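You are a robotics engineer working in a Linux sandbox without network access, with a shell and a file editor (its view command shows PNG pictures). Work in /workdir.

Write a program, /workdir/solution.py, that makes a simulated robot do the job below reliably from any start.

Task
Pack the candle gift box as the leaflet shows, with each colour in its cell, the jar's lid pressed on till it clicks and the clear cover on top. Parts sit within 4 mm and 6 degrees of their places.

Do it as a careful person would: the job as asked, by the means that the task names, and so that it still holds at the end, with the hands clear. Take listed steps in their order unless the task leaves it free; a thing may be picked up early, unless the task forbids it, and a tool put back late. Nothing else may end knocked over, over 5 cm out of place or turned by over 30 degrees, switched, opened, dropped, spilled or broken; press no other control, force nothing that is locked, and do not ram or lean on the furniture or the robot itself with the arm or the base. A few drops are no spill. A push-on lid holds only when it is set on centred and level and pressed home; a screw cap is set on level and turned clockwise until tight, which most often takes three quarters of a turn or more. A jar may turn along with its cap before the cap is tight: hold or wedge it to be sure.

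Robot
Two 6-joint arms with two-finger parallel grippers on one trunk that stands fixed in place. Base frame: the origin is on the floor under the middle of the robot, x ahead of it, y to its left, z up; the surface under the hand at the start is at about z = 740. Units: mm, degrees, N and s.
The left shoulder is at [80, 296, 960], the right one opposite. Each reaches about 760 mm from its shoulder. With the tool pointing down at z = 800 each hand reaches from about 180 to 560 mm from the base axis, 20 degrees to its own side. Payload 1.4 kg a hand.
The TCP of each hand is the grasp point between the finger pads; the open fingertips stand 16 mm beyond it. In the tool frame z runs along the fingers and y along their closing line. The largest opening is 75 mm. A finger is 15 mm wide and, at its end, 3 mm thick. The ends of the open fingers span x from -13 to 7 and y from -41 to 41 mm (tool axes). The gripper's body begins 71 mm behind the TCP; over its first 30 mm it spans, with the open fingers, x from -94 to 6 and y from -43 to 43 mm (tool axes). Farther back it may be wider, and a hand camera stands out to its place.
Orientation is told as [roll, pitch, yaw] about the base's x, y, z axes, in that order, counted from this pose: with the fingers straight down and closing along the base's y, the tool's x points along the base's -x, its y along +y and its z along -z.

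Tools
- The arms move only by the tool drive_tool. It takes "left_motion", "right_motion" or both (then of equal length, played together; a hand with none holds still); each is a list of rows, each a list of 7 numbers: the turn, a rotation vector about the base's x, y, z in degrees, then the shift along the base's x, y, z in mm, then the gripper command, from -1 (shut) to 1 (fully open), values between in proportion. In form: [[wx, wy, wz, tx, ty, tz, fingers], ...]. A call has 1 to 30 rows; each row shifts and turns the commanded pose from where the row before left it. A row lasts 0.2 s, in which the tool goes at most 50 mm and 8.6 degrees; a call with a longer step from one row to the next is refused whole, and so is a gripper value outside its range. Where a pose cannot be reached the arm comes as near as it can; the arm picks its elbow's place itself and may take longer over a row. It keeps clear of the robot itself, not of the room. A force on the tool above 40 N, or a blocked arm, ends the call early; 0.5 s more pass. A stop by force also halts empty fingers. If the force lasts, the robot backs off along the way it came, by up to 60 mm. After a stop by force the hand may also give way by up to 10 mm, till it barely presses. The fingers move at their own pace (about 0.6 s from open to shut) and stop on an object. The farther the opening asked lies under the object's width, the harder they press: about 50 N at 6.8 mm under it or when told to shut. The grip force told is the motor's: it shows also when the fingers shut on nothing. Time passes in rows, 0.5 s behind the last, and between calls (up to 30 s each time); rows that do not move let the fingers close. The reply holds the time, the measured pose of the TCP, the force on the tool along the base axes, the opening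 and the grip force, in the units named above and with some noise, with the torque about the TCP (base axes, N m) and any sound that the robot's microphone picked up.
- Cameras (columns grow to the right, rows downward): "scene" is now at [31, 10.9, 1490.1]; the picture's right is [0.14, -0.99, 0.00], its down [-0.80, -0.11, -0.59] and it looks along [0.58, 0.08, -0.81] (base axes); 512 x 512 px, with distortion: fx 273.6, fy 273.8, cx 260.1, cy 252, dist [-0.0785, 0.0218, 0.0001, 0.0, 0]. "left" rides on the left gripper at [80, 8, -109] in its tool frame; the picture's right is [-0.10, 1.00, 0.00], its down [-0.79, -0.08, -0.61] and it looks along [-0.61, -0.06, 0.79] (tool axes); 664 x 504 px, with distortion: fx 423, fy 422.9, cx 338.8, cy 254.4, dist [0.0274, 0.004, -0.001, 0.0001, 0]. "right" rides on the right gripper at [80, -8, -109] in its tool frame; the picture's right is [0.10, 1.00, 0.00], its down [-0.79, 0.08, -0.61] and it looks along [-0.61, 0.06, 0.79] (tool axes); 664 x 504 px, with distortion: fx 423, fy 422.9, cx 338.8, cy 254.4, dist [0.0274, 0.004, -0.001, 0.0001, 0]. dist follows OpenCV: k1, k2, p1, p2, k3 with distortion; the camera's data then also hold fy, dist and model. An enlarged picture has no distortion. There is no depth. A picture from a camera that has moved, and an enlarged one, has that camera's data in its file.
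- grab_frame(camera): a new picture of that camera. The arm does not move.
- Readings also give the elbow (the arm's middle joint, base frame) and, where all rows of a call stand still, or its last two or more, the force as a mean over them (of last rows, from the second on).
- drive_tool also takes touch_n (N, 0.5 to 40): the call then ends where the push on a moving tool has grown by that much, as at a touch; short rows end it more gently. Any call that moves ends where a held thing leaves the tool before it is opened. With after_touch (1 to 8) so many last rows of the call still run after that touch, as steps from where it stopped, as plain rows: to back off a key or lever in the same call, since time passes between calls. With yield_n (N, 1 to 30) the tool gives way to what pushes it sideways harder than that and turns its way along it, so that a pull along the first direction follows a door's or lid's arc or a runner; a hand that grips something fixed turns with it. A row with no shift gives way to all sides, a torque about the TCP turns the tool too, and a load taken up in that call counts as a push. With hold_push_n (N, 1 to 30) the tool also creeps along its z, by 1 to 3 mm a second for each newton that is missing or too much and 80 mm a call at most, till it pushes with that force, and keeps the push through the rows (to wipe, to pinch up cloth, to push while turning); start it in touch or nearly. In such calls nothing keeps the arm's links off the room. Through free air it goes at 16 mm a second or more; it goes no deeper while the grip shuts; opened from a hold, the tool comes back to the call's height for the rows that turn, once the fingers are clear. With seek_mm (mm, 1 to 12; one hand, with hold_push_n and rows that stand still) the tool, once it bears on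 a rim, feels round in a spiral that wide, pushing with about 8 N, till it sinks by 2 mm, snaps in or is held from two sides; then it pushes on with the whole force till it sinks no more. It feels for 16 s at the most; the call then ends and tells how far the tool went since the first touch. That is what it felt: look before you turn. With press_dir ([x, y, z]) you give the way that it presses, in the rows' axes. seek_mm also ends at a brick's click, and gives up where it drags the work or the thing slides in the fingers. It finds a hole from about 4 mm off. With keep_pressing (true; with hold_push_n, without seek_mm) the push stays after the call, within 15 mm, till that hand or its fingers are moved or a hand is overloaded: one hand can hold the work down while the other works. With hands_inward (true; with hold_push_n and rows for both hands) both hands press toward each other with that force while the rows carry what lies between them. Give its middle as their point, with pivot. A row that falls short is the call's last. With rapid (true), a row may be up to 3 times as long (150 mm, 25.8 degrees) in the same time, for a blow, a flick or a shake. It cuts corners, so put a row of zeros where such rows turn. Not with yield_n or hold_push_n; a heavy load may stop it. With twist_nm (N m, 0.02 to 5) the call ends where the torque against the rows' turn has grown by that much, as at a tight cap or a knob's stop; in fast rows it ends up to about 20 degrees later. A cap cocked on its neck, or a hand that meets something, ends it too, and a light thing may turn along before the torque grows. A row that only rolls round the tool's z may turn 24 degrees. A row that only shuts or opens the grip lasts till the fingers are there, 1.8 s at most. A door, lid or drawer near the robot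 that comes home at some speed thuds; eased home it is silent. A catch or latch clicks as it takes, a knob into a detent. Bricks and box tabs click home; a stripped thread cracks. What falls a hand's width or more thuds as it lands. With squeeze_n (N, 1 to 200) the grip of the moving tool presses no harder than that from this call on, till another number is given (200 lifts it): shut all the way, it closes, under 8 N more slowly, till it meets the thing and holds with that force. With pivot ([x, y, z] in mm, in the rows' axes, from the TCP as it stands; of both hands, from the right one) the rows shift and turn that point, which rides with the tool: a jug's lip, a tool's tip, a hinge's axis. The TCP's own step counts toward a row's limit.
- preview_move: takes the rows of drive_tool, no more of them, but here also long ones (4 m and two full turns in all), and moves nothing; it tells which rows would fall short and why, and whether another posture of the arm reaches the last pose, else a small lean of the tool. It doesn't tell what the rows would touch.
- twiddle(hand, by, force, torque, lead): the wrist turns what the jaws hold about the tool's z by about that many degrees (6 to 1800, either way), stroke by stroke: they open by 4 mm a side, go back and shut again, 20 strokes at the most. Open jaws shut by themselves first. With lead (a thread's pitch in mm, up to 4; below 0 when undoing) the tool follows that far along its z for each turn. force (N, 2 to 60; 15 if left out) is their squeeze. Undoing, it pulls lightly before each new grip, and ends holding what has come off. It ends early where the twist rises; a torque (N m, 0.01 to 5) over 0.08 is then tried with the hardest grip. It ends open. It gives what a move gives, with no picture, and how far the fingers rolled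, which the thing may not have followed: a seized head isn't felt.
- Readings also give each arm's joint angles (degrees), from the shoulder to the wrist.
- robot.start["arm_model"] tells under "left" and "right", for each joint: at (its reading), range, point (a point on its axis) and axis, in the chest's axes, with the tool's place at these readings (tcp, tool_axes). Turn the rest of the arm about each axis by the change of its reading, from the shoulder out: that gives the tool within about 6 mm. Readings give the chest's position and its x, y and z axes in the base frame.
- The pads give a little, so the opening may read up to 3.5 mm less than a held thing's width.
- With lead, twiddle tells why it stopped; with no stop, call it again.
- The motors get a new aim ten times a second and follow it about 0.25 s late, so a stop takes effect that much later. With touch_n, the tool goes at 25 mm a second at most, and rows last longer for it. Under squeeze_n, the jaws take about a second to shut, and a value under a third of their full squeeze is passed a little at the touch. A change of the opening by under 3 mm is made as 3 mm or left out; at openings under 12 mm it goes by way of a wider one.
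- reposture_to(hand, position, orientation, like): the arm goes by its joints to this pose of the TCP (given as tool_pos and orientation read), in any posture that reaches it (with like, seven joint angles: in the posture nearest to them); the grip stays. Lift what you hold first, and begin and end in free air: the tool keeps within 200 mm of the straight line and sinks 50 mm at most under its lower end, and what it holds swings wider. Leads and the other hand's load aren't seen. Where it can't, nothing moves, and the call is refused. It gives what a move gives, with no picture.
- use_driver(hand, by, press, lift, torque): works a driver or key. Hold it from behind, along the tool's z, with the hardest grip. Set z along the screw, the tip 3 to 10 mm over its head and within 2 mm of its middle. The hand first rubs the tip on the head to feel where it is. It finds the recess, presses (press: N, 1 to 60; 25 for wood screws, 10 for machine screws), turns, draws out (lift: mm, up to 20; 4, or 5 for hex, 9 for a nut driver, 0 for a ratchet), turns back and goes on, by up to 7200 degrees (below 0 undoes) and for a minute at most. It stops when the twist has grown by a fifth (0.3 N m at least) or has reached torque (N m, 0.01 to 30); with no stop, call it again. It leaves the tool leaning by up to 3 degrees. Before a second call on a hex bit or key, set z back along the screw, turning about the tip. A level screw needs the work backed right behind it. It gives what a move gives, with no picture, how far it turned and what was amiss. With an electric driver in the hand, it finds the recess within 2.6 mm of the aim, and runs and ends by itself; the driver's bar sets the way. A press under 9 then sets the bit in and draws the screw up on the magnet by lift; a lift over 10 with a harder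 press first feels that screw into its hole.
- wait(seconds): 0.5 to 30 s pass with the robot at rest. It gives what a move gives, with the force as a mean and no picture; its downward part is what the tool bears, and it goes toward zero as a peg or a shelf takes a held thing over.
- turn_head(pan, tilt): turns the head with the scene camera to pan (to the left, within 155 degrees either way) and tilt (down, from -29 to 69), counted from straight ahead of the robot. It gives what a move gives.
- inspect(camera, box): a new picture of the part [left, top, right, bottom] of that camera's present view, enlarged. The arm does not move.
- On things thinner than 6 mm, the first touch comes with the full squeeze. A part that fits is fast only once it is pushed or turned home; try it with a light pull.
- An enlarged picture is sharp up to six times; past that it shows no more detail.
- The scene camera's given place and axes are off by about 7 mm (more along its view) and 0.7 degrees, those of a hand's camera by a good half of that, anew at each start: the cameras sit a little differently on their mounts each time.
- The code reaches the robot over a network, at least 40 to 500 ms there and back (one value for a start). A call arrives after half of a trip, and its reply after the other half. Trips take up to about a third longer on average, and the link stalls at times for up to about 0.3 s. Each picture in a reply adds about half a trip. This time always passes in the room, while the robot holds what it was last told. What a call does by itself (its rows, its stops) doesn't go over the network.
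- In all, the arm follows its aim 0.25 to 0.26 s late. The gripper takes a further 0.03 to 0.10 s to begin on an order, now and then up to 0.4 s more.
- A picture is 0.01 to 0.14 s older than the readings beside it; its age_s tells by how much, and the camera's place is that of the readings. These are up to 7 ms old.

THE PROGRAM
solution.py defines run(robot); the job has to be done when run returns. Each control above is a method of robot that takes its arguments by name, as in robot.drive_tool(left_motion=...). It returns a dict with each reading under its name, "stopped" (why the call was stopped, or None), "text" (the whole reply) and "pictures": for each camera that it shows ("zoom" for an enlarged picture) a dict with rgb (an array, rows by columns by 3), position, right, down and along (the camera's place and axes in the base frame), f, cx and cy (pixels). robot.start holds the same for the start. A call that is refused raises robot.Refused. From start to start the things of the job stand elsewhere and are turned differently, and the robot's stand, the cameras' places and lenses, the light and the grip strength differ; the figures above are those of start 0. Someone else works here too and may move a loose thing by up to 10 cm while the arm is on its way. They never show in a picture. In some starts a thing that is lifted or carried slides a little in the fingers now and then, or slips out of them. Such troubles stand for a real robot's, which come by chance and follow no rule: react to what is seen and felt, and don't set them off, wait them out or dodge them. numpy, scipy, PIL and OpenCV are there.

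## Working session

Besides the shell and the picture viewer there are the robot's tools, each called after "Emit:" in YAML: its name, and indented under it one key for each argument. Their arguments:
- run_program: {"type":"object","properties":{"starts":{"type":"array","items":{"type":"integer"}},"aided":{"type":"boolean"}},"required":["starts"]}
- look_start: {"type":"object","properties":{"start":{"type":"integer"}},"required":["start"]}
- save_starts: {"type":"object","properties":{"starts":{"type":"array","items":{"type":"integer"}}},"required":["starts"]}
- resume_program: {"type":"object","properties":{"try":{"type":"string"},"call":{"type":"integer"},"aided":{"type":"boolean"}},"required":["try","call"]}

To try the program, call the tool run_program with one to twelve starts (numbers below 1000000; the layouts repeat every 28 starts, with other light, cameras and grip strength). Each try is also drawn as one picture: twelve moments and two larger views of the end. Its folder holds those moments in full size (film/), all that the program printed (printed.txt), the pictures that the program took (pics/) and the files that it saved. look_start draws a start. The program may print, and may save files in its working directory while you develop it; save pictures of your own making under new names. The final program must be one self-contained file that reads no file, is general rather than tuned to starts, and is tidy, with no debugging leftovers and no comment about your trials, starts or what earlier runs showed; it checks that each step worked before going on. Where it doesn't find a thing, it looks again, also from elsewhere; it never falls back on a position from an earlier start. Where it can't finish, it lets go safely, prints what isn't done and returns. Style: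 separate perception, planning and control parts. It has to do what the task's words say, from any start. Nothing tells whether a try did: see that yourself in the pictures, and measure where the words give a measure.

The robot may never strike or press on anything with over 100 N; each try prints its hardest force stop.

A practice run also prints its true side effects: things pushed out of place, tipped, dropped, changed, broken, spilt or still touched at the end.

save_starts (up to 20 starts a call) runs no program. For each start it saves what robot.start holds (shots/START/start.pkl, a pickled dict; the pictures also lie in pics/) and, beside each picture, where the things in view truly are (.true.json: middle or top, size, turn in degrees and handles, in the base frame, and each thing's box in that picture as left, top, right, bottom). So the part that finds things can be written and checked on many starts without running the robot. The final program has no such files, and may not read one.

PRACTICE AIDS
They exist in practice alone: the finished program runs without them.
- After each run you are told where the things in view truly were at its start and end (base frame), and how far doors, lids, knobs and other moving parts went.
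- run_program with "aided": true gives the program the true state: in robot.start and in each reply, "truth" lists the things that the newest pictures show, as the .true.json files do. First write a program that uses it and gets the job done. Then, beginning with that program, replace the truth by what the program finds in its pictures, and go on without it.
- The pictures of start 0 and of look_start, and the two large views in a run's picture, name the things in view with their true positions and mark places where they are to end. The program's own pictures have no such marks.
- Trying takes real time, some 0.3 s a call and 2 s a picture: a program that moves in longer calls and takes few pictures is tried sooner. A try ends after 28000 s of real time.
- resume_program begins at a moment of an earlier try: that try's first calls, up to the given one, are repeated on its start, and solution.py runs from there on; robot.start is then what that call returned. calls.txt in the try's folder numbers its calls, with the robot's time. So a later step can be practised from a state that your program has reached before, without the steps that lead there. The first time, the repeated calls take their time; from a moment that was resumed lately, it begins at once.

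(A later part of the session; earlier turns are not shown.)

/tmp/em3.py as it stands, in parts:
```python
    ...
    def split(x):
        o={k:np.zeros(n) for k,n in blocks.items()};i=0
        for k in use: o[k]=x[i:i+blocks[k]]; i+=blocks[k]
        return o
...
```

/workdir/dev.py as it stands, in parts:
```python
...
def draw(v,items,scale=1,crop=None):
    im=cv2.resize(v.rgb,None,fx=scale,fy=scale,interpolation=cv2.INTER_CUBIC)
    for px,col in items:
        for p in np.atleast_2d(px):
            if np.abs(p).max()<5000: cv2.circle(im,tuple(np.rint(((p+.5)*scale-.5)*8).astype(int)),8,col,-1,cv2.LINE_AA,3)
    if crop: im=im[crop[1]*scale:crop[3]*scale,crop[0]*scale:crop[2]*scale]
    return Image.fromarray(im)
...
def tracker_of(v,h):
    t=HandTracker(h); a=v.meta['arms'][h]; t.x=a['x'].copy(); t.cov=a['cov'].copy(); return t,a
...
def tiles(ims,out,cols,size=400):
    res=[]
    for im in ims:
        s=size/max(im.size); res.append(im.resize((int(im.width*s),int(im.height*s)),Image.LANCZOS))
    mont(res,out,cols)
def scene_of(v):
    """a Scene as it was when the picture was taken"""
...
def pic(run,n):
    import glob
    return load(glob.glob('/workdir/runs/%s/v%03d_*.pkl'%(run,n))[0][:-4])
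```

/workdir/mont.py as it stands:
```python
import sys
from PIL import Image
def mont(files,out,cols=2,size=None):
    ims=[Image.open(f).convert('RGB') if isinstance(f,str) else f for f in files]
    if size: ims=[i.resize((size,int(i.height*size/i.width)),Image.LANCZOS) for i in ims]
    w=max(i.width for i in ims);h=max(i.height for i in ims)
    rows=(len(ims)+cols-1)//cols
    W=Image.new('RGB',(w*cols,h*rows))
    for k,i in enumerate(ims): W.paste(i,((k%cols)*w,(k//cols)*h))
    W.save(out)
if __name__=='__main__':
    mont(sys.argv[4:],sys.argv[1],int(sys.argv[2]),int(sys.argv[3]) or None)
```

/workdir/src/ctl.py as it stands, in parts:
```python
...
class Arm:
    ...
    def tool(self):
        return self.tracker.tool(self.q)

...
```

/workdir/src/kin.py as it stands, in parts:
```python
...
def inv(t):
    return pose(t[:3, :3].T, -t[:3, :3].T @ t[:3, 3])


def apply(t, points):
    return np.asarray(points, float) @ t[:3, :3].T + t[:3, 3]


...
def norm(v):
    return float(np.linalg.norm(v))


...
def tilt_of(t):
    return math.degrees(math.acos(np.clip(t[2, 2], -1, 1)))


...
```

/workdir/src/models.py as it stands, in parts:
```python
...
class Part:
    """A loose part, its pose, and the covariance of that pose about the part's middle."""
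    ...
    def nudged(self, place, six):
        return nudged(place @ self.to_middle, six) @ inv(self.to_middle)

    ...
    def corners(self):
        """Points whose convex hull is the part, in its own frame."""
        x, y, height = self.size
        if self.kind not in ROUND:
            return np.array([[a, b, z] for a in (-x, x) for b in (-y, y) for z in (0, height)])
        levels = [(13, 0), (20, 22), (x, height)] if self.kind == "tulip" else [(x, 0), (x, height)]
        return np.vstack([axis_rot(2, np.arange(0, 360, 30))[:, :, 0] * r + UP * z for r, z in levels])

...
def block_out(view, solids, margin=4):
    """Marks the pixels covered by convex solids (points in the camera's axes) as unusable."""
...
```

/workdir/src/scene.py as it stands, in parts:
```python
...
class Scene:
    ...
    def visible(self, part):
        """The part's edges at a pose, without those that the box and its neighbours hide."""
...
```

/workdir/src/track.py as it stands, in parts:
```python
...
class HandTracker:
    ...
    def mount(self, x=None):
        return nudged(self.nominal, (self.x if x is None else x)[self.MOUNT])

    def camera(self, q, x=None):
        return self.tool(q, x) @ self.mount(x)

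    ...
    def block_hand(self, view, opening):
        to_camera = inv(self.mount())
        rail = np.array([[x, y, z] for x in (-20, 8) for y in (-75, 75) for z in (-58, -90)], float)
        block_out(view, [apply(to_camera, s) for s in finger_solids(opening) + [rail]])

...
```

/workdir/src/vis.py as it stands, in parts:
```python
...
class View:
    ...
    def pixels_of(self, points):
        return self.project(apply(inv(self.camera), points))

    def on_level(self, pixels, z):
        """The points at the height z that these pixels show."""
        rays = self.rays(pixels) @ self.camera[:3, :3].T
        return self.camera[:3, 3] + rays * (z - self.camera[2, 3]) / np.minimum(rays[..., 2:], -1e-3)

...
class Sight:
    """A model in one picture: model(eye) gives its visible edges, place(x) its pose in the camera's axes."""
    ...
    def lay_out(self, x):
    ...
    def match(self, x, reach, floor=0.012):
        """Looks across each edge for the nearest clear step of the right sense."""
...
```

```bash
cd /workdir; for s in 0 5; do echo == $s; awk '/LEG.* lid/{f=1} f{print; n++} n>62{exit}' runs/019_start$s/log.txt | grep -v "step \[\|travel\|learn" | cut -c1-150; done
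```

```text
== 0
LEG 359 lid right cost 12 [ 435.59 -357.17  757.05] -> [475.53  17.96 796.  ] [ 0.3  -0.06 -0.95]
   sight v078 lid score 116 share 0.52 surprise 2.4 [-0.14  0.14 -0.02 -6.49 -3.41 -0.83]
      settle 0 [-0.05 -0.05  0.06  0.63 -0.07  0.42]
   sight v079 lid score 68 share 0.31 surprise 0.2 [-0.02  0.02 -0.   -0.72 -0.74 -0.17]
      settle 1 [ 0.01 -0.09  0.15 -0.03  0.42  1.26]
   gripped 44.1 [ 0.01 -0.09  0.07 -0.03  0.32  1.36]
   rise [ 0.18  0.89 -0.1  -3.09  0.15 31.34]
   load v080 None score 92 share 0.57 surprise 0.1 [ 0.43  0.43 -0.13  0.15 -0.01  0.16  0.    0.    0.    0.    0.    0.  ]
   sight v080 jar score 55 share 0.80 surprise 1.5 [ 0.03  0.07  0.16  2.37 -1.19  0.56]
      settle 3 [-0.23  0.16  0.43 -0.87 -0.12  0.76]
      settle 1 [ 0.01  0.11 -0.08  0.12 -1.08 -0.26]
   load v081 None score 73 share 0.45 surprise 0.0 [ 0.07  0.   -0.01  0.   -0.02 -0.05  0.    0.    0.    0.    0.    0.  ]
   sight v081 jar score 49 share 0.69 surprise 2.6 [ 0.02  0.01  0.07 -3.77  1.19 -0.27]
      settle 8 [ 0.1  -0.21 -0.25 -1.43 -0.44 -1.11]
   load v082 None score 85 share 0.52 surprise 0.0 [-0.01  0.08 -0.01  0.01  0.02 -0.01  0.    0.    0.    0.    0.    0.  ]
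   sight v082 jar score 46 share 0.81 surprise 0.9 [ 0.06  0.06  0.23  2.   -0.98 -0.1 ]
      settle 6 [ 0.08 -0.23 -0.1  -0.38 -0.4   0.56]
   lower 7.5 [-0.08 -0.11  0.07  0.24 -0.64  1.75] [3.2 2.8 0.6]
      settle 1 [ 0.17 -0.    0.16  0.2   0.29  1.92]
   lower 1 [-0.04 -0.05 -0.09  0.94 -0.51 -1.07] [0.3 0.7 2.5]
   press 8 [472.13  15.53 819.86] [1.3 1.8 6.9] 
      TEXT heard: snap
   press 15 [470.73  16.3  816.71] [ 2.6  2.  14.4] heard: snap
   press 22 [469.79  15.38 814.2 ] [ 1.   0.7 20.7] heard: snap
   press 28 [467.7   13.92 810.54] [-0.8  0.  23.2] heard: snap
STOP stopped in row 4 (right hand): the arm was blocked; the commanded pose is now the measured one [] [37.71 63.78 70.87 45.94 88.72 -1.6 ]
      TEXT stops so far: 1
TROUBLE the right hand was stopped: stopped in row 4 (right hand): the arm was blocked; the commanded pose is now the measured one
      TEXT stops so far: 1
   rise [-0.83  1.03 -0.09 -2.91 -3.14 33.52]
      TEXT stops so far: 1
   box v083 score 472 share 0.80 [ 0.01  0.11 -0.42]
SURVEY 13 box [476.14  17.64] 0.38
      long divider [ -0.38 -30.18   4.96] tilt 0.2 yaw 0.1 share 0.91
      TEXT stops so far: 1
== 5
LEG 370 lid right cost 35 [ 226.77 -191.35  757.26] -> [ 286.46 -111.8   749.  ] [ 0.1   0.09 -0.99]
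   sight v085 lid score 117 share 0.54 surprise 4.4 [-5.33  1.44 -0.42 -0.14 -4.26 -6.27]
LEG 378 lid right cost 40 [ 226.63 -195.61  750.99] -> [ 286.46 -111.8   749.  ] [ 0.08 -0.   -1.  ]
   sight v086 lid score 41 share 0.19 surprise 0.1 [ 0.24 -0.98  0.02 -0.95  0.93 -0.37]
TROUBLE the lid is not where it was
   rise [ 0.02  0.    0.01 -1.95 -1.   64.98]
   box v087 score 440 share 0.81 [-0.   -0.01 -0.  ]
SURVEY 15 box [433.33  73.25] -0.41
      lid [-202.73 -267.48   -5.37] tilt 4.6 yaw 8.5 share 0.73
LEG 392 lid right cost 36 [ 228.12 -193.07  751.6 ] -> [ 286.46 -111.8   749.  ] [ 0.07  0.04 -1.  ]
   sight v090 lid score 80 share 0.37 surprise 0.5 [-2.41 -1.08 -0.21 -2.13 -1.43 -1.23]
      settle 1 [-0.24  0.42  0.25 -1.62 -0.18  2.7 ]
   sight v091 lid score 0 share 0.00 surprise 0.0 [0. 0. 0. 0. 0. 0.]
      settle 1 [-0.44  0.3   0.22 -0.35 -0.94  0.42]
   gripped 44.1 [-0.44  0.3   0.22 -0.35 -0.94  0.42]
   rise [-0.03  0.11 -0.   -0.58 -0.78 35.57]
   load v092 None score 79 share 0.50 surprise 0.2 [-0.72  0.31  0.01 -0.53 -0.11  0.01  0.    0.    0.    0.    0.    0.  ]
      settle 0 [ 0.16 -0.09  0.09 -0.31 -0.37  0.5 ]
   lower -3 [ 0.17 -0.1   0.19  1.05  1.46 -3.26] [-1.3 -0.6  2.9]
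   rise [-0.49  0.52  0.19 -2.71 -1.37 27.61]
   box v093 score 440 share 0.81 [ 0.  0. -0.]
SURVEY 15 box [433.33  73.25] -0.41
      lid [-145.42 -185.52    2.13] tilt 2.4 yaw 40.1 share 0.78
LEG 325 lid left cost 8 [ 286.86 -111.02  759.12] -> [433.86  73.44 796.  ] [ 0.08 -0.16 -0.98]
   sight v096 lid score 109 share 0.49 surprise 2.0 [ 0.03 -0.34  1.5   0.3  -1.98  2.4 ]
      settle 0 [-0.2  -0.31  0.24  0.77  1.75  1.55]
   sight v097 lid score 96 share 0.43 surprise 1.2 [ 0.08 -0.06 -0.07 -1.41  0.09 -0.9 ]
      settle 1 [ 0.2   0.09  0.16 -0.33  0.26 -0.68]
   gripped 44.0 [ 0.18  0.09  0.15 -0.53 -0.02 -0.68]
   rise [ 0.44  0.21 -0.06 -1.71  2.35 31.84]
   load v098 None score 92 share 0.57 surprise 0.4 [-0.88 -0.57  0.17 -0.81 -0.04 -0.22  0.    0.    0.    0.    0.    0.  ]
   sight v098 jar score 77 share 0.84 surprise 0.8 [-0.01  0.09  0.04 -0.35 -1.24  0.68]
      settle 2 [ 0.37  0.57 -0.71 -1.41 -1.31 -1.02]
      settle 0 [ 0.08  0.17 -0.08 -1.48  0.28 -1.56]
   load v099 None score 86 share 0.53 surprise 0.0 [-0.22  0.01  0.06  0.03 -0.06 -0.04  0.    0.    0.    0.    0.    0.  ]
   sight v099 jar score 64 share 0.83 surprise 0.7 [-0.05  0.06  0.02  0.05  1.91 -0.1 ]
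      settle 6 [-0.22 -0.35  0.2  -0.15  0.02  0.87]
   lower 7.5 [ 0.08  0.07  0.19 -0.59  0.55 -0.1 ] [ 0.   0.  -0.2]
      settle 0 [ 0.08  0.07  0.19 -0.59  0.55 -0.1 ]
   lower 1 [ 0.04  0.02  0.1  -0.22 -0.25 -2.  ] [-1.3  1.8  0.1]
   press 8 [431.55  75.94 822.8 ] [-3.2  2.2  5. ] 
      TEXT heard: snap
```

```bash
cd /workdir; for s in 0 3 5 19; do echo == $s; grep "LEG\|TROUBLE\|STOP\|SURVEY\|ends" runs/019_start$s/log.txt | cut -c1-62 | sed 's/ \+/ /g; s/cost.*//; s/SURVEY/S/' | tr '\n' '|'; echo; done
```

```text
== 0
S 15 box [477.64 17.88] 0.40|LEG 39 short divider left | ends -1 32.00462428940889| ends -1 1.72339769480202|S 15 box [477.57 17.7 ] 0.38|LEG 119 short divider left | ends -1 28.418034214659222| ends -1 0.4913438321341623|S 15 box [477.52 17.94] 0.31|LEG 181 long divider left | ends -1 20.52453354173997| ends -1 0.29431978404151893|S 15 box [477.06 17.88] 0.23|LEG 238 long divider left | ends -1 20.023536461701582| ends -1 -0.1481925802766938|S 15 box [476.13 18.04] 0.37|LEG 61 jar right |TROUBLE the jar is not where it was|S 15 box [476.13 18.05] 0.38|LEG 313 jar right |S 15 box [476.03 18.05] 0.37|LEG 359 lid right |STOP stopped in row 4 (right hand): the arm was blocked; the c|TROUBLE the right hand was stopped: stopped in row 4 (right ha|S 13 box [476.14 17.64] 0.38|TROUBLE the jar is not where it was|S 13 box [477.36 10.33] 0.40|TROUBLE the jar is not where it was|S 13 box [478.43 2.76] 0.64|STOP None ["right hand out of reach, approached as far as the |S 13 box [478.62 3.01] 0.62|S 13 box [478.52 3.01] 0.62|S 13 box [478.52 3.01] 0.62|TROUBLE the part for the next place cannot be found or reached|S 13 box [478.51 3.01] 0.62|S 13 box [478.52 3.01] 0.63|S 13 box [478.52 3.01] 0.63|TROUBLE the part for the next place cannot be found or reached|S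 13 box [478.51 3.01] 0.62|S 13 box [478.51 3.01] 0.62|S 13 box [478.51 3.01] 0.62|TROUBLE the part for the next place cannot be found or reached|S 13 box [478.51 3.01] 0.63|S 13 box [478.52 3.01] 0.63|S 13 box [478.52 3.01] 0.63|TROUBLE the part for the next place cannot be found or reached|S 13 box [478.51 3.01] 0.62|S 13 box [478.51 3.01] 0.63|S 13 box [478.51 3.01] 0.63|TROUBLE the part for the next place cannot be found or reached|S 13 box [478.52 3.01] 0.63|S 13 box [478.52 3.01] 0.62|S 13 box [478.52 3.01] 0.62|TROUBLE the part for the next place cannot be found or reached|S 13 box [478.52 3.02] 0.62|TROUBLE the part for the next place cannot be found or reached|
== 3
S 15 box [485.17 -37.65] -0.44|LEG 36 short divider left | ends -1 31.86662342882961| ends -1 0.5914870574253311|S 15 box [485.16 -36.84] -0.23|LEG 108 short divider left | ends -1 31.899868802660063| ends -1 0.8255252339418162|S 15 box [484.08 -36.63] -0.31|LEG 165 long divider left | ends -1 19.209353252470486| ends -1 0.8822256405878711|S 15 box [483.86 -36.64] -0.34|LEG 222 long divider left | ends -1 22.1773799295638| ends -1 3.1478964680992942|S 15 box [483.94 -36.65] -0.36|LEG 57 jar right |S 15 box [483.95 -36.63] -0.36|LEG 308 lid right |S 15 box [483.86 -36.57] -0.36|LEG 270 jar left |TROUBLE the jar cannot be made out in the hand|S 13 box [483.9 -36.5] -0.35|TROUBLE the jar cannot be made out in the hand|S 13 box [483.89 -36.51] -0.36|TROUBLE the jar cannot be made out in the hand|S 13 box [483.9 -36.51] -0.35|TROUBLE the jar cannot be made out in the hand|S 13 box [483.9 -36.51] -0.35|TROUBLE the jar cannot be made out in the hand|S 13 box [483.9 -36.5] -0.35|S 13 box [483.91 -36.6 ] -0.35|S 13 box [483.92 -36.59] -0.35|S 13 box [483.92 -36.59] -0.35|TROUBLE the part for the next place cannot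 be found or reached|S 13 box [483.91 -36.59] -0.36|S 13 box [483.91 -36.59] -0.36|S 13 box [483.91 -36.59] -0.36|TROUBLE the part for the next place cannot be found or reached|S 13 box [483.91 -36.59] -0.35|S 13 box [483.91 -36.59] -0.35|S 13 box [483.91 -36.59] -0.35|TROUBLE the part for the next place cannot be found or reached|S 13 box [483.91 -36.6 ] -0.36|TROUBLE the part for the next place cannot be found or reached|
== 5
S 15 box [434.38 72.61] -0.27|LEG 38 short divider left | ends -1 29.730331572634416| ends -1 0.6832701696844171|S 15 box [434.47 72.94] -0.30|LEG 125 short divider left | ends -1 30.250770832690478| ends -1 0.7713788353323472|S 15 box [434.53 73.31] -0.31|LEG 183 long divider left | ends -1 20.239396045094054| ends -1 0.17760586801215428|S 15 box [433.68 73.18] -0.48|LEG 241 long divider left | ends -1 36.059320596935876|TROUBLE the long divider does not go into its place|S 14 box [433.69 73.12] -0.47| ends -1 20.075362168001917| ends -1 0.5258195798703473|S 15 box [433.32 73.24] -0.40|LEG 70 jar right |S 15 box [433.34 73.26] -0.41|LEG 370 lid right |LEG 378 lid right |TROUBLE the lid is not where it was|S 15 box [433.33 73.25] -0.41|LEG 392 lid right |S 15 box [433.33 73.25] -0.41|LEG 325 lid left |S 15 box [433.29 73.18] -0.40|S 15 box [433.29 73.19] -0.40|S 15 box [433.29 73.19] -0.40|TROUBLE the part for the next place cannot be found or reached|S 15 box [433.28 73.18] -0.40|S 15 box [433.29 73.19] -0.41|S 15 box [433.29 73.19] -0.41|TROUBLE the part for the next place cannot be found or reached|S 15 box [433.29 73.19] -0.40|S 15 box [433.29 73.18] -0.40|S 15 box [433.29 73.18] -0.40|TROUBLE the part for the next place cannot be found or reached|S 15 box [433.29 73.18] -0.40|S 15 box [433.3 73.19] -0.40|S 15 box [433.3 73.19] -0.40|TROUBLE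 the part for the next place cannot be found or reached|S 15 box [433.29 73.18] -0.40|S 15 box [433.29 73.19] -0.40|S 15 box [433.29 73.19] -0.40|TROUBLE the part for the next place cannot be found or reached|S 15 box [433.29 73.19] -0.40|S 15 box [433.29 73.19] -0.40|S 15 box [433.29 73.19] -0.40|TROUBLE the part for the next place cannot be found or reached|S 15 box [433.29 73.19] -0.39|S 15 box [433.29 73.19] -0.40|S 15 box [433.29 73.19] -0.40|TROUBLE the part for the next place cannot be found or reached|S 15 box [433.29 73.19] -0.40|TROUBLE the part for the next place cannot be found or reached|
== 19
S 15 box [587.37 57.14] 0.09|LEG 36 orange tulip left |S 15 box [587.36 57.15] 0.09|S 15 box [554.33 58.69] 0.68|LEG 121 short divider left | ends -1 32.210763313452304| ends -1 0.7910528641456789|S 15 box [552.92 59.5 ] 0.76|LEG 194 short divider left | ends -1 29.26028431806135| ends -1 1.401532894350937|S 15 box [552.66 59.73] 0.58|LEG 251 long divider left | ends -1 20.52762538997477| ends -1 0.5903789445858846|S 15 box [552.62 59.65] 0.51|LEG 305 long divider left | ends -1 22.19111026067938| ends -1 2.112214040452921|S 15 box [552.56 59.67] 0.51|LEG 354 jar left |LEG 364 jar left |S 15 box [552.67 59.64] 0.51|LEG 58 lid right |STOP stopped in row 4 (right hand): the arm was blocked; the c|TROUBLE the right hand was stopped: stopped in row 4 (right ha|S 13 box [553.45 38.31] 1.03|TROUBLE the jar is not where it was|S 13 box [551.52 28.18] 1.13|TROUBLE the jar is not where it was|S 13 box [551.24 27.64] 1.14|S 13 box [551.25 27.87] 1.15|S 13 box [551.27 27.79] 1.15|S 13 box [551.27 27.79] 1.15|TROUBLE the part for the next place cannot be found or reached|S 13 box [551.24 27.87] 1.14|S 13 box [551.27 27.79] 1.15|S 13 box [551.27 27.79] 1.15|TROUBLE the part for the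 next place cannot be found or reached|S 13 box [551.24 27.87] 1.15|S 13 box [551.27 27.79] 1.15|S 13 box [551.27 27.79] 1.15|TROUBLE the part for the next place cannot be found or reached|S 13 box [551.24 27.87] 1.15|S 13 box [551.27 27.79] 1.15|S 13 box [551.27 27.79] 1.15|TROUBLE the part for the next place cannot be found or reached|S 13 box [551.24 27.87] 1.15|S 13 box [551.27 27.79] 1.15|S 13 box [551.27 27.79] 1.15|TROUBLE the part for the next place cannot be found or reached|S 13 box [551.24 27.87] 1.15|S 13 box [551.27 27.79] 1.16|S 13 box [551.27 27.79] 1.16|TROUBLE the part for the next place cannot be found or reached|S 13 box [551.24 27.87] 1.15|TROUBLE the part for the next place cannot be found or reached|
```

```bash
cd /workdir; grep -A4 "LEG 61" runs/019_start0/log.txt | cut -c1-130; grep -B1 -A3 "LEG 313" runs/019_start0/log.txt | cut -c1-130;  grep -B3 "LEG 270" runs/019_start3/log.txt | cut -c1-130; grep "press" runs/019_start{3,5,19}/log.txt | cut -c6-100; awk '/LEG 241/{f=1} f{print; n++} /TROUBLE/{if(f)exit}' runs/019_start5/log.txt | grep "lower\|load\|settle\|ends" | tail -9 | cut -c1-140
cat > /tmp/s1.py <<'E'
import sys; sys.path.insert(0,'/workdir')
from dev import *
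from close import *
ims=[]
for a in sys.argv[1:]:
    run,n,kind=a.split(':'); n=int(n); c=pic(run,n); nxt=pic(run,n+1); h=c.meta['cam']
    t,_=tracker_of(nxt,h); a0=c.meta['arms'][h]; c.camera=t.camera(a0['q']); t.block_hand(c,a0['opening'])
    sc=scene_of(nxt); ps=[p for p in sc.parts if p.kind==kind] or [p for p in scene_of(c).parts if p.kind==kind]
    p=min(ps,key=lambda p:norm(p.middle-t.tool(a0['q'])[:3,3]))
    if a0['load']:
        l=Part(a0['load'][0],None); block_out(c,[apply(inv(t.mount())@a0['load'][2],l.corners())],6)
    s=Sight(c,sc.visible(p)(p.pose),lambda x:inv(c.camera)@p.pose,1.6); s.match(None,3)
    px=s.lay_out(None)[1]; m=c.pixels_of(p.middle).astype(int)
    ims.append(draw(c,[(px,(0,255,255)),(s.found,(255,0,0))],2,(max(m[0]-110,0),max(m[1]-110,0),m[0]+110,m[1]+110)))
    print(n,p.middle,'%.0f'%tilt_of(p.pose),[(tr['centre'],tr['tilt']) for tr in c.meta['truth'] or [] if {'jar':'white jar'}.get(kind,kind) in tr['name'] and norm(np.array(tr['centre'])-p.middle)<40],sc.box[:2,3])
tiles(ims,'/tmp/m.png',4,440)
E
python3 /tmp/s1.py 019_start0:80:jar 019_start0:81:jar 019_start0:82:jar 019_start5:99:jar 019_start5:85:lid 019_start5:86:lid 019_start5:90:lid 019_start5:91:lid
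```

```text
LEG 61 jar right cost 15 [ 399.29 -191.5   773.04] -> [476.13  18.04 754.  ] [ 0.4   0.14 -0.9 ]
   travel right lack -5.2 26
   sight v067 jar score 7 share 0.04 surprise 4.3 [ 0.02 -0.02  0.01 -7.32 -6.78 -1.04]
TROUBLE the jar is not where it was
   rise [ 0.02  0.13  0.02 -1.46 -0.61 19.58]
      jar [-118.49 -240.74    0.1 ] tilt 0.3 yaw -0.5 share 0.85
LEG 313 jar right cost 17 [ 359.11 -223.49  773.1 ] -> [476.13  18.05 754.  ] [ 0.4  -0.14 -0.9 ]
   travel right lack -3.7 28
   sight v071 jar score 125 share 0.75 surprise 1.3 [-0.57 -0.05 -0.54 -2.14 -1.95  0.34]
      settle 0 [ 0.12 -0.46 -0.11  0.93  0.72  0.96]
SURVEY 15 box [483.86 -36.57] -0.36
      jar [-2.47 -2.52  6.42] tilt 1.0 yaw 40.3 share 0.88
      lid [-0.95 -2.38 47.51] tilt 1.6 yaw 40.0 share 0.67
LEG 270 jar left cost 29 [480.97 -39.21 779.42] -> [483.86 -36.57 754.  ] [ 0.34 -0.27 -0.9 ]
019_start3/log.txt:   press 8 [477.86 -41.29 822.37] [2.3 2.  6.6] 
019_start3/log.txt:   press 15 [477.73 -41.3  820.07] [-3.8 -2.  11.9] heard: snap
019_start3/log.txt:   press 22 [477.07 -41.21 818.78] [-1.7 -1.6 19.7] heard: snap
019_start3/log.txt:   press 28 [476.3  -41.42 817.26] [-1.7 -1.6 23.2] heard: snap
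019_start3/log.txt:   press 33 [473.48 -42.32 811.26] [ 0.1  0.6 28.3] heard: snap
019_start5/log.txt:   press 8 [431.55  75.94 822.8 ] [-3.2  2.2  5. ] 
019_start5/log.txt:   press 15 [431.26  75.8  820.7 ] [-2.   1.3 11.5] heard: snap
019_start5/log.txt:   press 22 [431.15  76.39 819.61] [-0.9  0.4 18.7] heard: snap
019_start5/log.txt:   press 28 [430.03  77.   818.2 ] [-0.7  0.4 25. ] heard: snap
019_start5/log.txt:   press 33 [427.4   77.87 812.99] [-1.5  0.6 28.1] heard: snap
019_start19/log.txt:   press 8 [546.72  55.69 820.21] [2.5 2.4 8.4] 
019_start19/log.txt:   press 15 [544.95  55.84 816.88] [-0.1  0.3 15.2] heard: snap
      settle 0 [-0.14 -0.18 -0.25 -0.37 -1.59  2.96]
   load v060 v061 score 105 share 0.82 surprise 0.1 [-0.04 -0.04  0.05 -0.11 -0.01 -0.08  0.02 -0.   -0.01  0.02  0.05  0.01]
      settle 1 [ 0.11 -0.05  0.07  0.16  0.24  0.98]
   lower 35 [ 0.23  0.19  0.1  -1.14  1.44 -1.39] [ 0.6 -0.1  0. ]
      settle 0 [ 0.23  0.19  0.1  -1.14  1.44 -1.39]
   lower 34 [ 0.36  0.77 -0.05 -4.45  2.45 -2.86] [ 1.3 -0.5  0.8]
   lower 19 [  0.69   0.91   0.2   -3.87   2.22 -14.56] [-1.5  0.7  5.2]
   load v062 v063 score 107 share 0.85 surprise 0.2 [-0.06 -0.18  0.04 -0.18 -0.03 -0.01  0.02 -0.   -0.01  0.03 -0.04  0.  ]
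   ends -1 36.059320596935876
80 [477.49  16.62 780.13] 1 [([481.0, 15.0, 778.0], 0)] [476.03  18.05]
81 [473.72  17.81 779.85] 1 [([481.0, 15.0, 778.0], 0)] [476.03  18.05]
82 [475.72  16.83 779.75] 1 [([481.0, 15.0, 778.0], 0)] [476.03  18.05]
99 [433.5   74.03 778.67] 0 [([432.0, 66.0, 778.0], 0)] [433.33  73.25]
85 [ 226.63 -195.61  750.99] 5 [([228.0, -202.0, 749.0], 5)] [433.34  73.26]
86 [ 226.63 -195.61  750.99] 5 [([228.0, -202.0, 749.0], 5)] [433.34  73.26]
90 [ 225.99 -194.49  750.37] 5 [([228.0, -202.0, 749.0], 5)] [433.33  73.25]
91 [ 225.99 -194.49  750.37] 5 [([228.0, -202.0, 749.0], 5)] [433.33  73.25]
```

View /tmp/m.png

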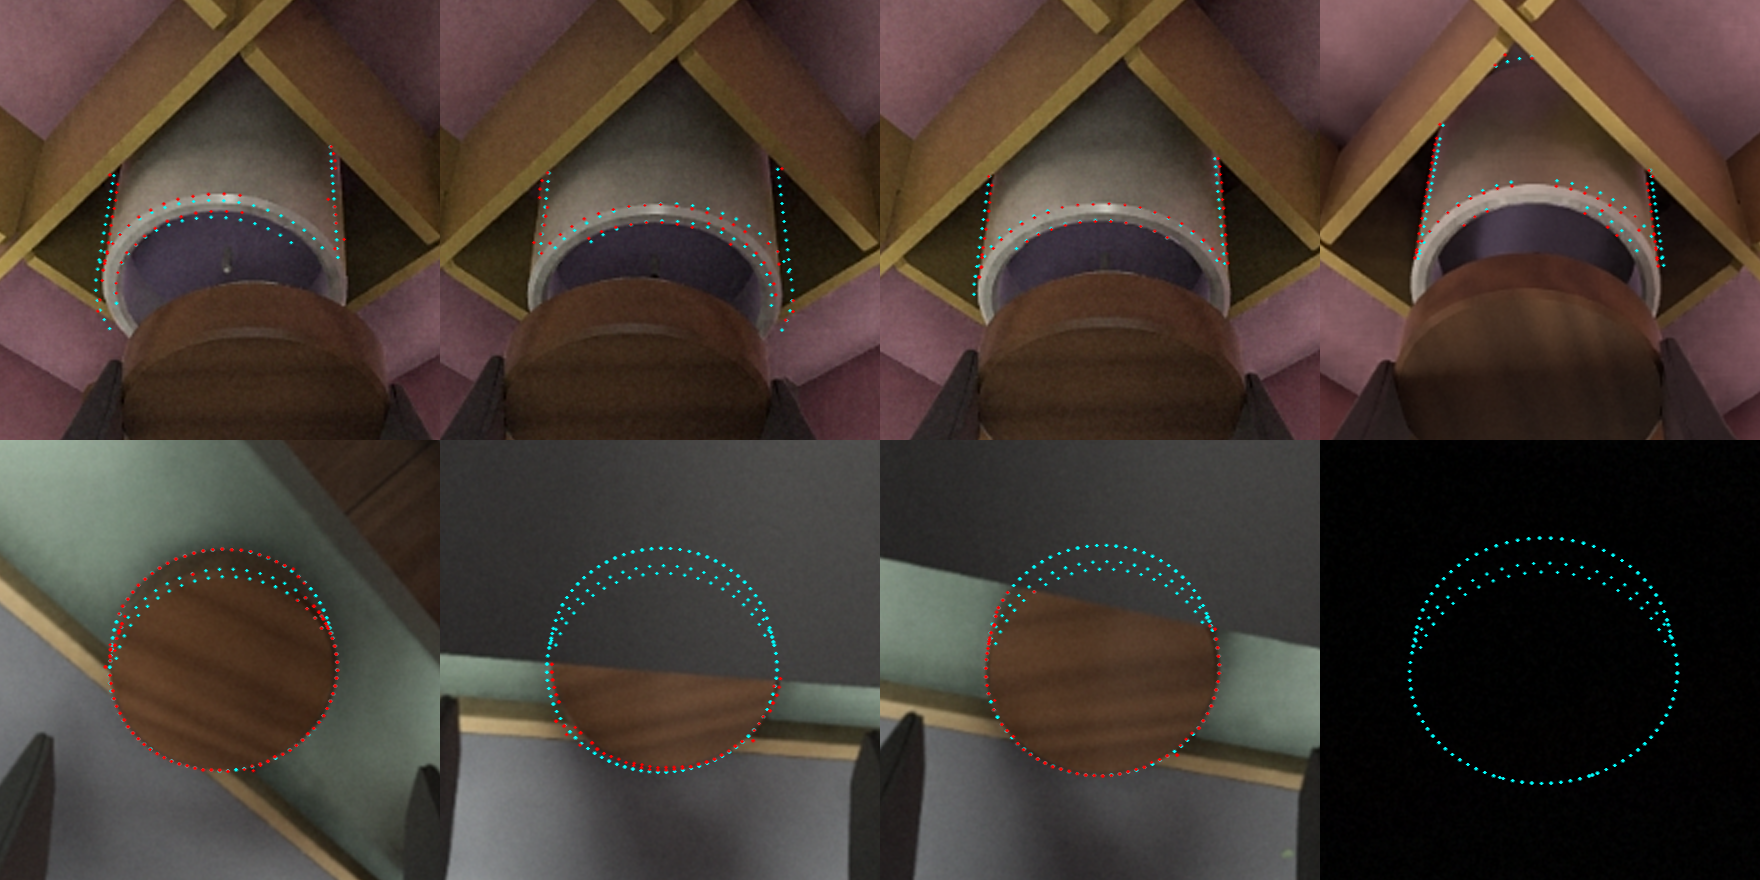

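```bash
cd /workdir; python3 - <<'E'
from dev import *
ims=[]
for n in (85,86,90,91,92):
    c=pic('019_start5',n); t,a=tracker_of(c,'right'); cam=t.camera(a['q']); print(n,cam[:3,3],cam[:3,2],a['q'])
    ims.append(Image.fromarray(c.rgb))
f=sorted(glob.glob('runs/019_start5/film/*')); print(f)
ims=ims[:3]+[Image.open(glob.glob('runs/019_start5/v000*.png')[0]),Image.open(f[5]).convert('RGB'),Image.open(f[-1]).convert('RGB')]
tiles(ims,'/tmp/m.png',3,600)
E
```

```text
85 [ 159.7  -264.42  902.65] [ 0.49  0.51 -0.71] [ 31.22   1.91 146.31  26.05  89.68  -8.15]
86 [ 134.78 -204.57  901.48] [ 0.66  0.05 -0.75] [ 26.12   5.47 144.72  27.6   93.24  28.51]
90 [ 141.06 -216.82  901.2 ] [ 0.64  0.17 -0.75] [ 26.29   6.66 143.68  27.13  90.93  20.55]
91 [ 135.12 -215.47  868.51] [ 0.66  0.13 -0.74] [ 28.    13.04 147.    17.53  93.8   22.2 ]
92 [ 229.17 -169.7   915.37] [ 0.44  0.43 -0.79] [ 38.41  26.08 114.54  40.72  91.14   1.59]
['runs/019_start5/film/00_0s.png', 'runs/019_start5/film/01_32s.png', 'runs/019_start5/film/02_63s.png', 'runs/019_start5/film/03_99s.png', 'runs/019_start5/film/04_133s.png', 'runs/019_start5/film/05_194s.png', 'runs/019_start5/film/06_243s.png', 'runs/019_start5/film/07_336s.png', 'runs/019_start5/film/08_423s.png', 'runs/019_start5/film/09_580s.png', 'runs/019_start5/film/10_678s.png', 'runs/019_start5/film/11_764s.png']
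```

View /tmp/m.png

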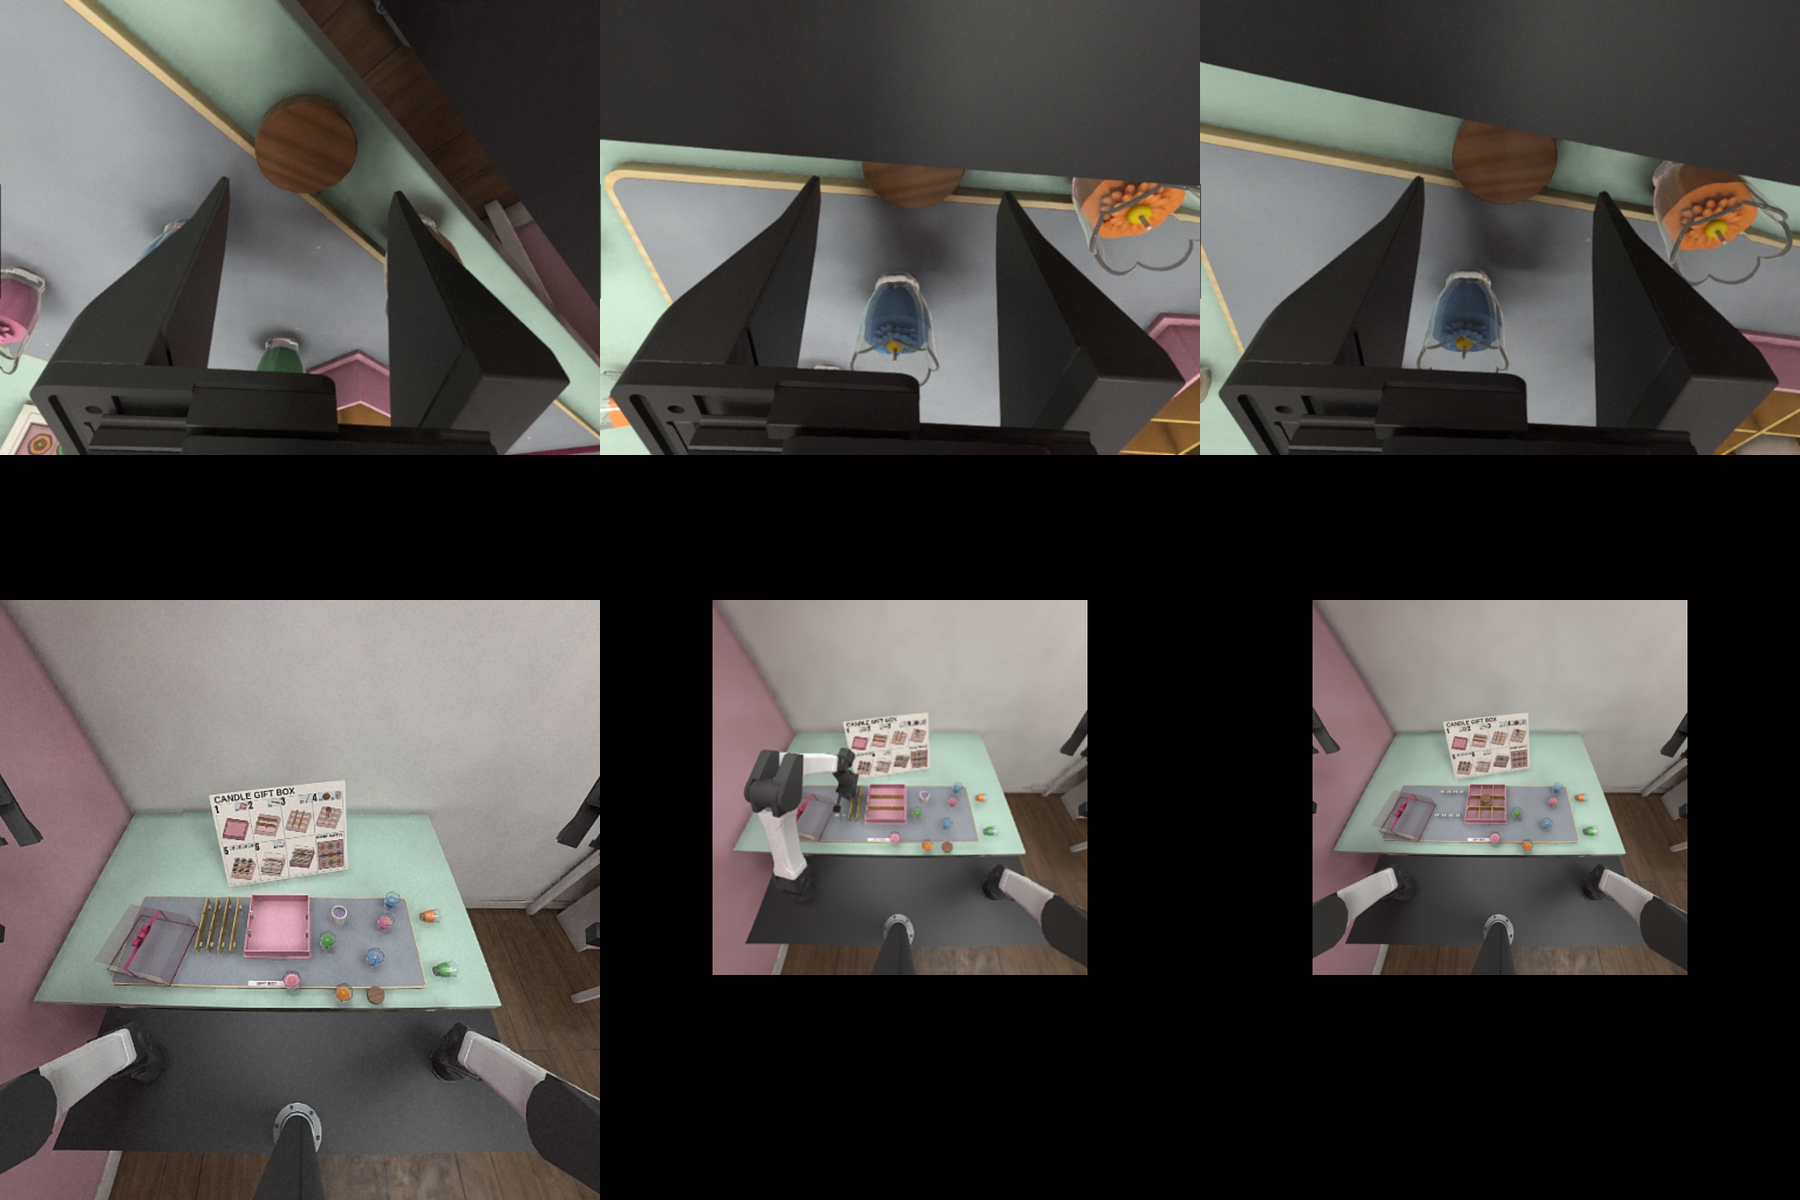

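```bash
cd /workdir; python3 - <<'E'
from dev import *
c=pic('019_start5',0); c2=pic('019_start5',86); c.camera=nudged(c.told,c2.meta['scene']['error'])
for z in (860,870,880,890,900):
    out=[]
    for n,px in ((86,[(5,155),(660,205)]),(90,[(5,70),(660,205)]),(85,[(470,5),(660,260)])):
        v=pic('019_start5',n); t,a=tracker_of(v,'right'); v.camera=t.camera(a['q']); out+=list(v.on_level(np.array(px,float),z)[:,0])
    print(z,np.round(out), c.on_level(np.array([[90,349],[256,349],[425,349],[47,469],[470,470]],float),z)[:,:2].round().tolist())
E
```

```text
860 [161. 161. 161. 161. 159. 157.] [[162.0, 443.0], [170.0, 6.0], [162.0, -443.0], [-75.0, 437.0], [-79.0, -443.0]]
870 [155. 154. 156. 156. 159. 157.] [[160.0, 436.0], [168.0, 6.0], [160.0, -436.0], [-73.0, 430.0], [-77.0, -436.0]]
880 [148. 148. 151. 151. 159. 158.] [[158.0, 429.0], [166.0, 6.0], [158.0, -429.0], [-72.0, 423.0], [-75.0, -428.0]]
890 [142. 142. 146. 146. 160. 159.] [[156.0, 422.0], [164.0, 6.0], [156.0, -422.0], [-70.0, 416.0], [-74.0, -421.0]]
900 [136. 136. 142. 142. 160. 160.] [[153.0, 415.0], [161.0, 5.0], [154.0, -415.0], [-68.0, 409.0], [-72.0, -414.0]]
```

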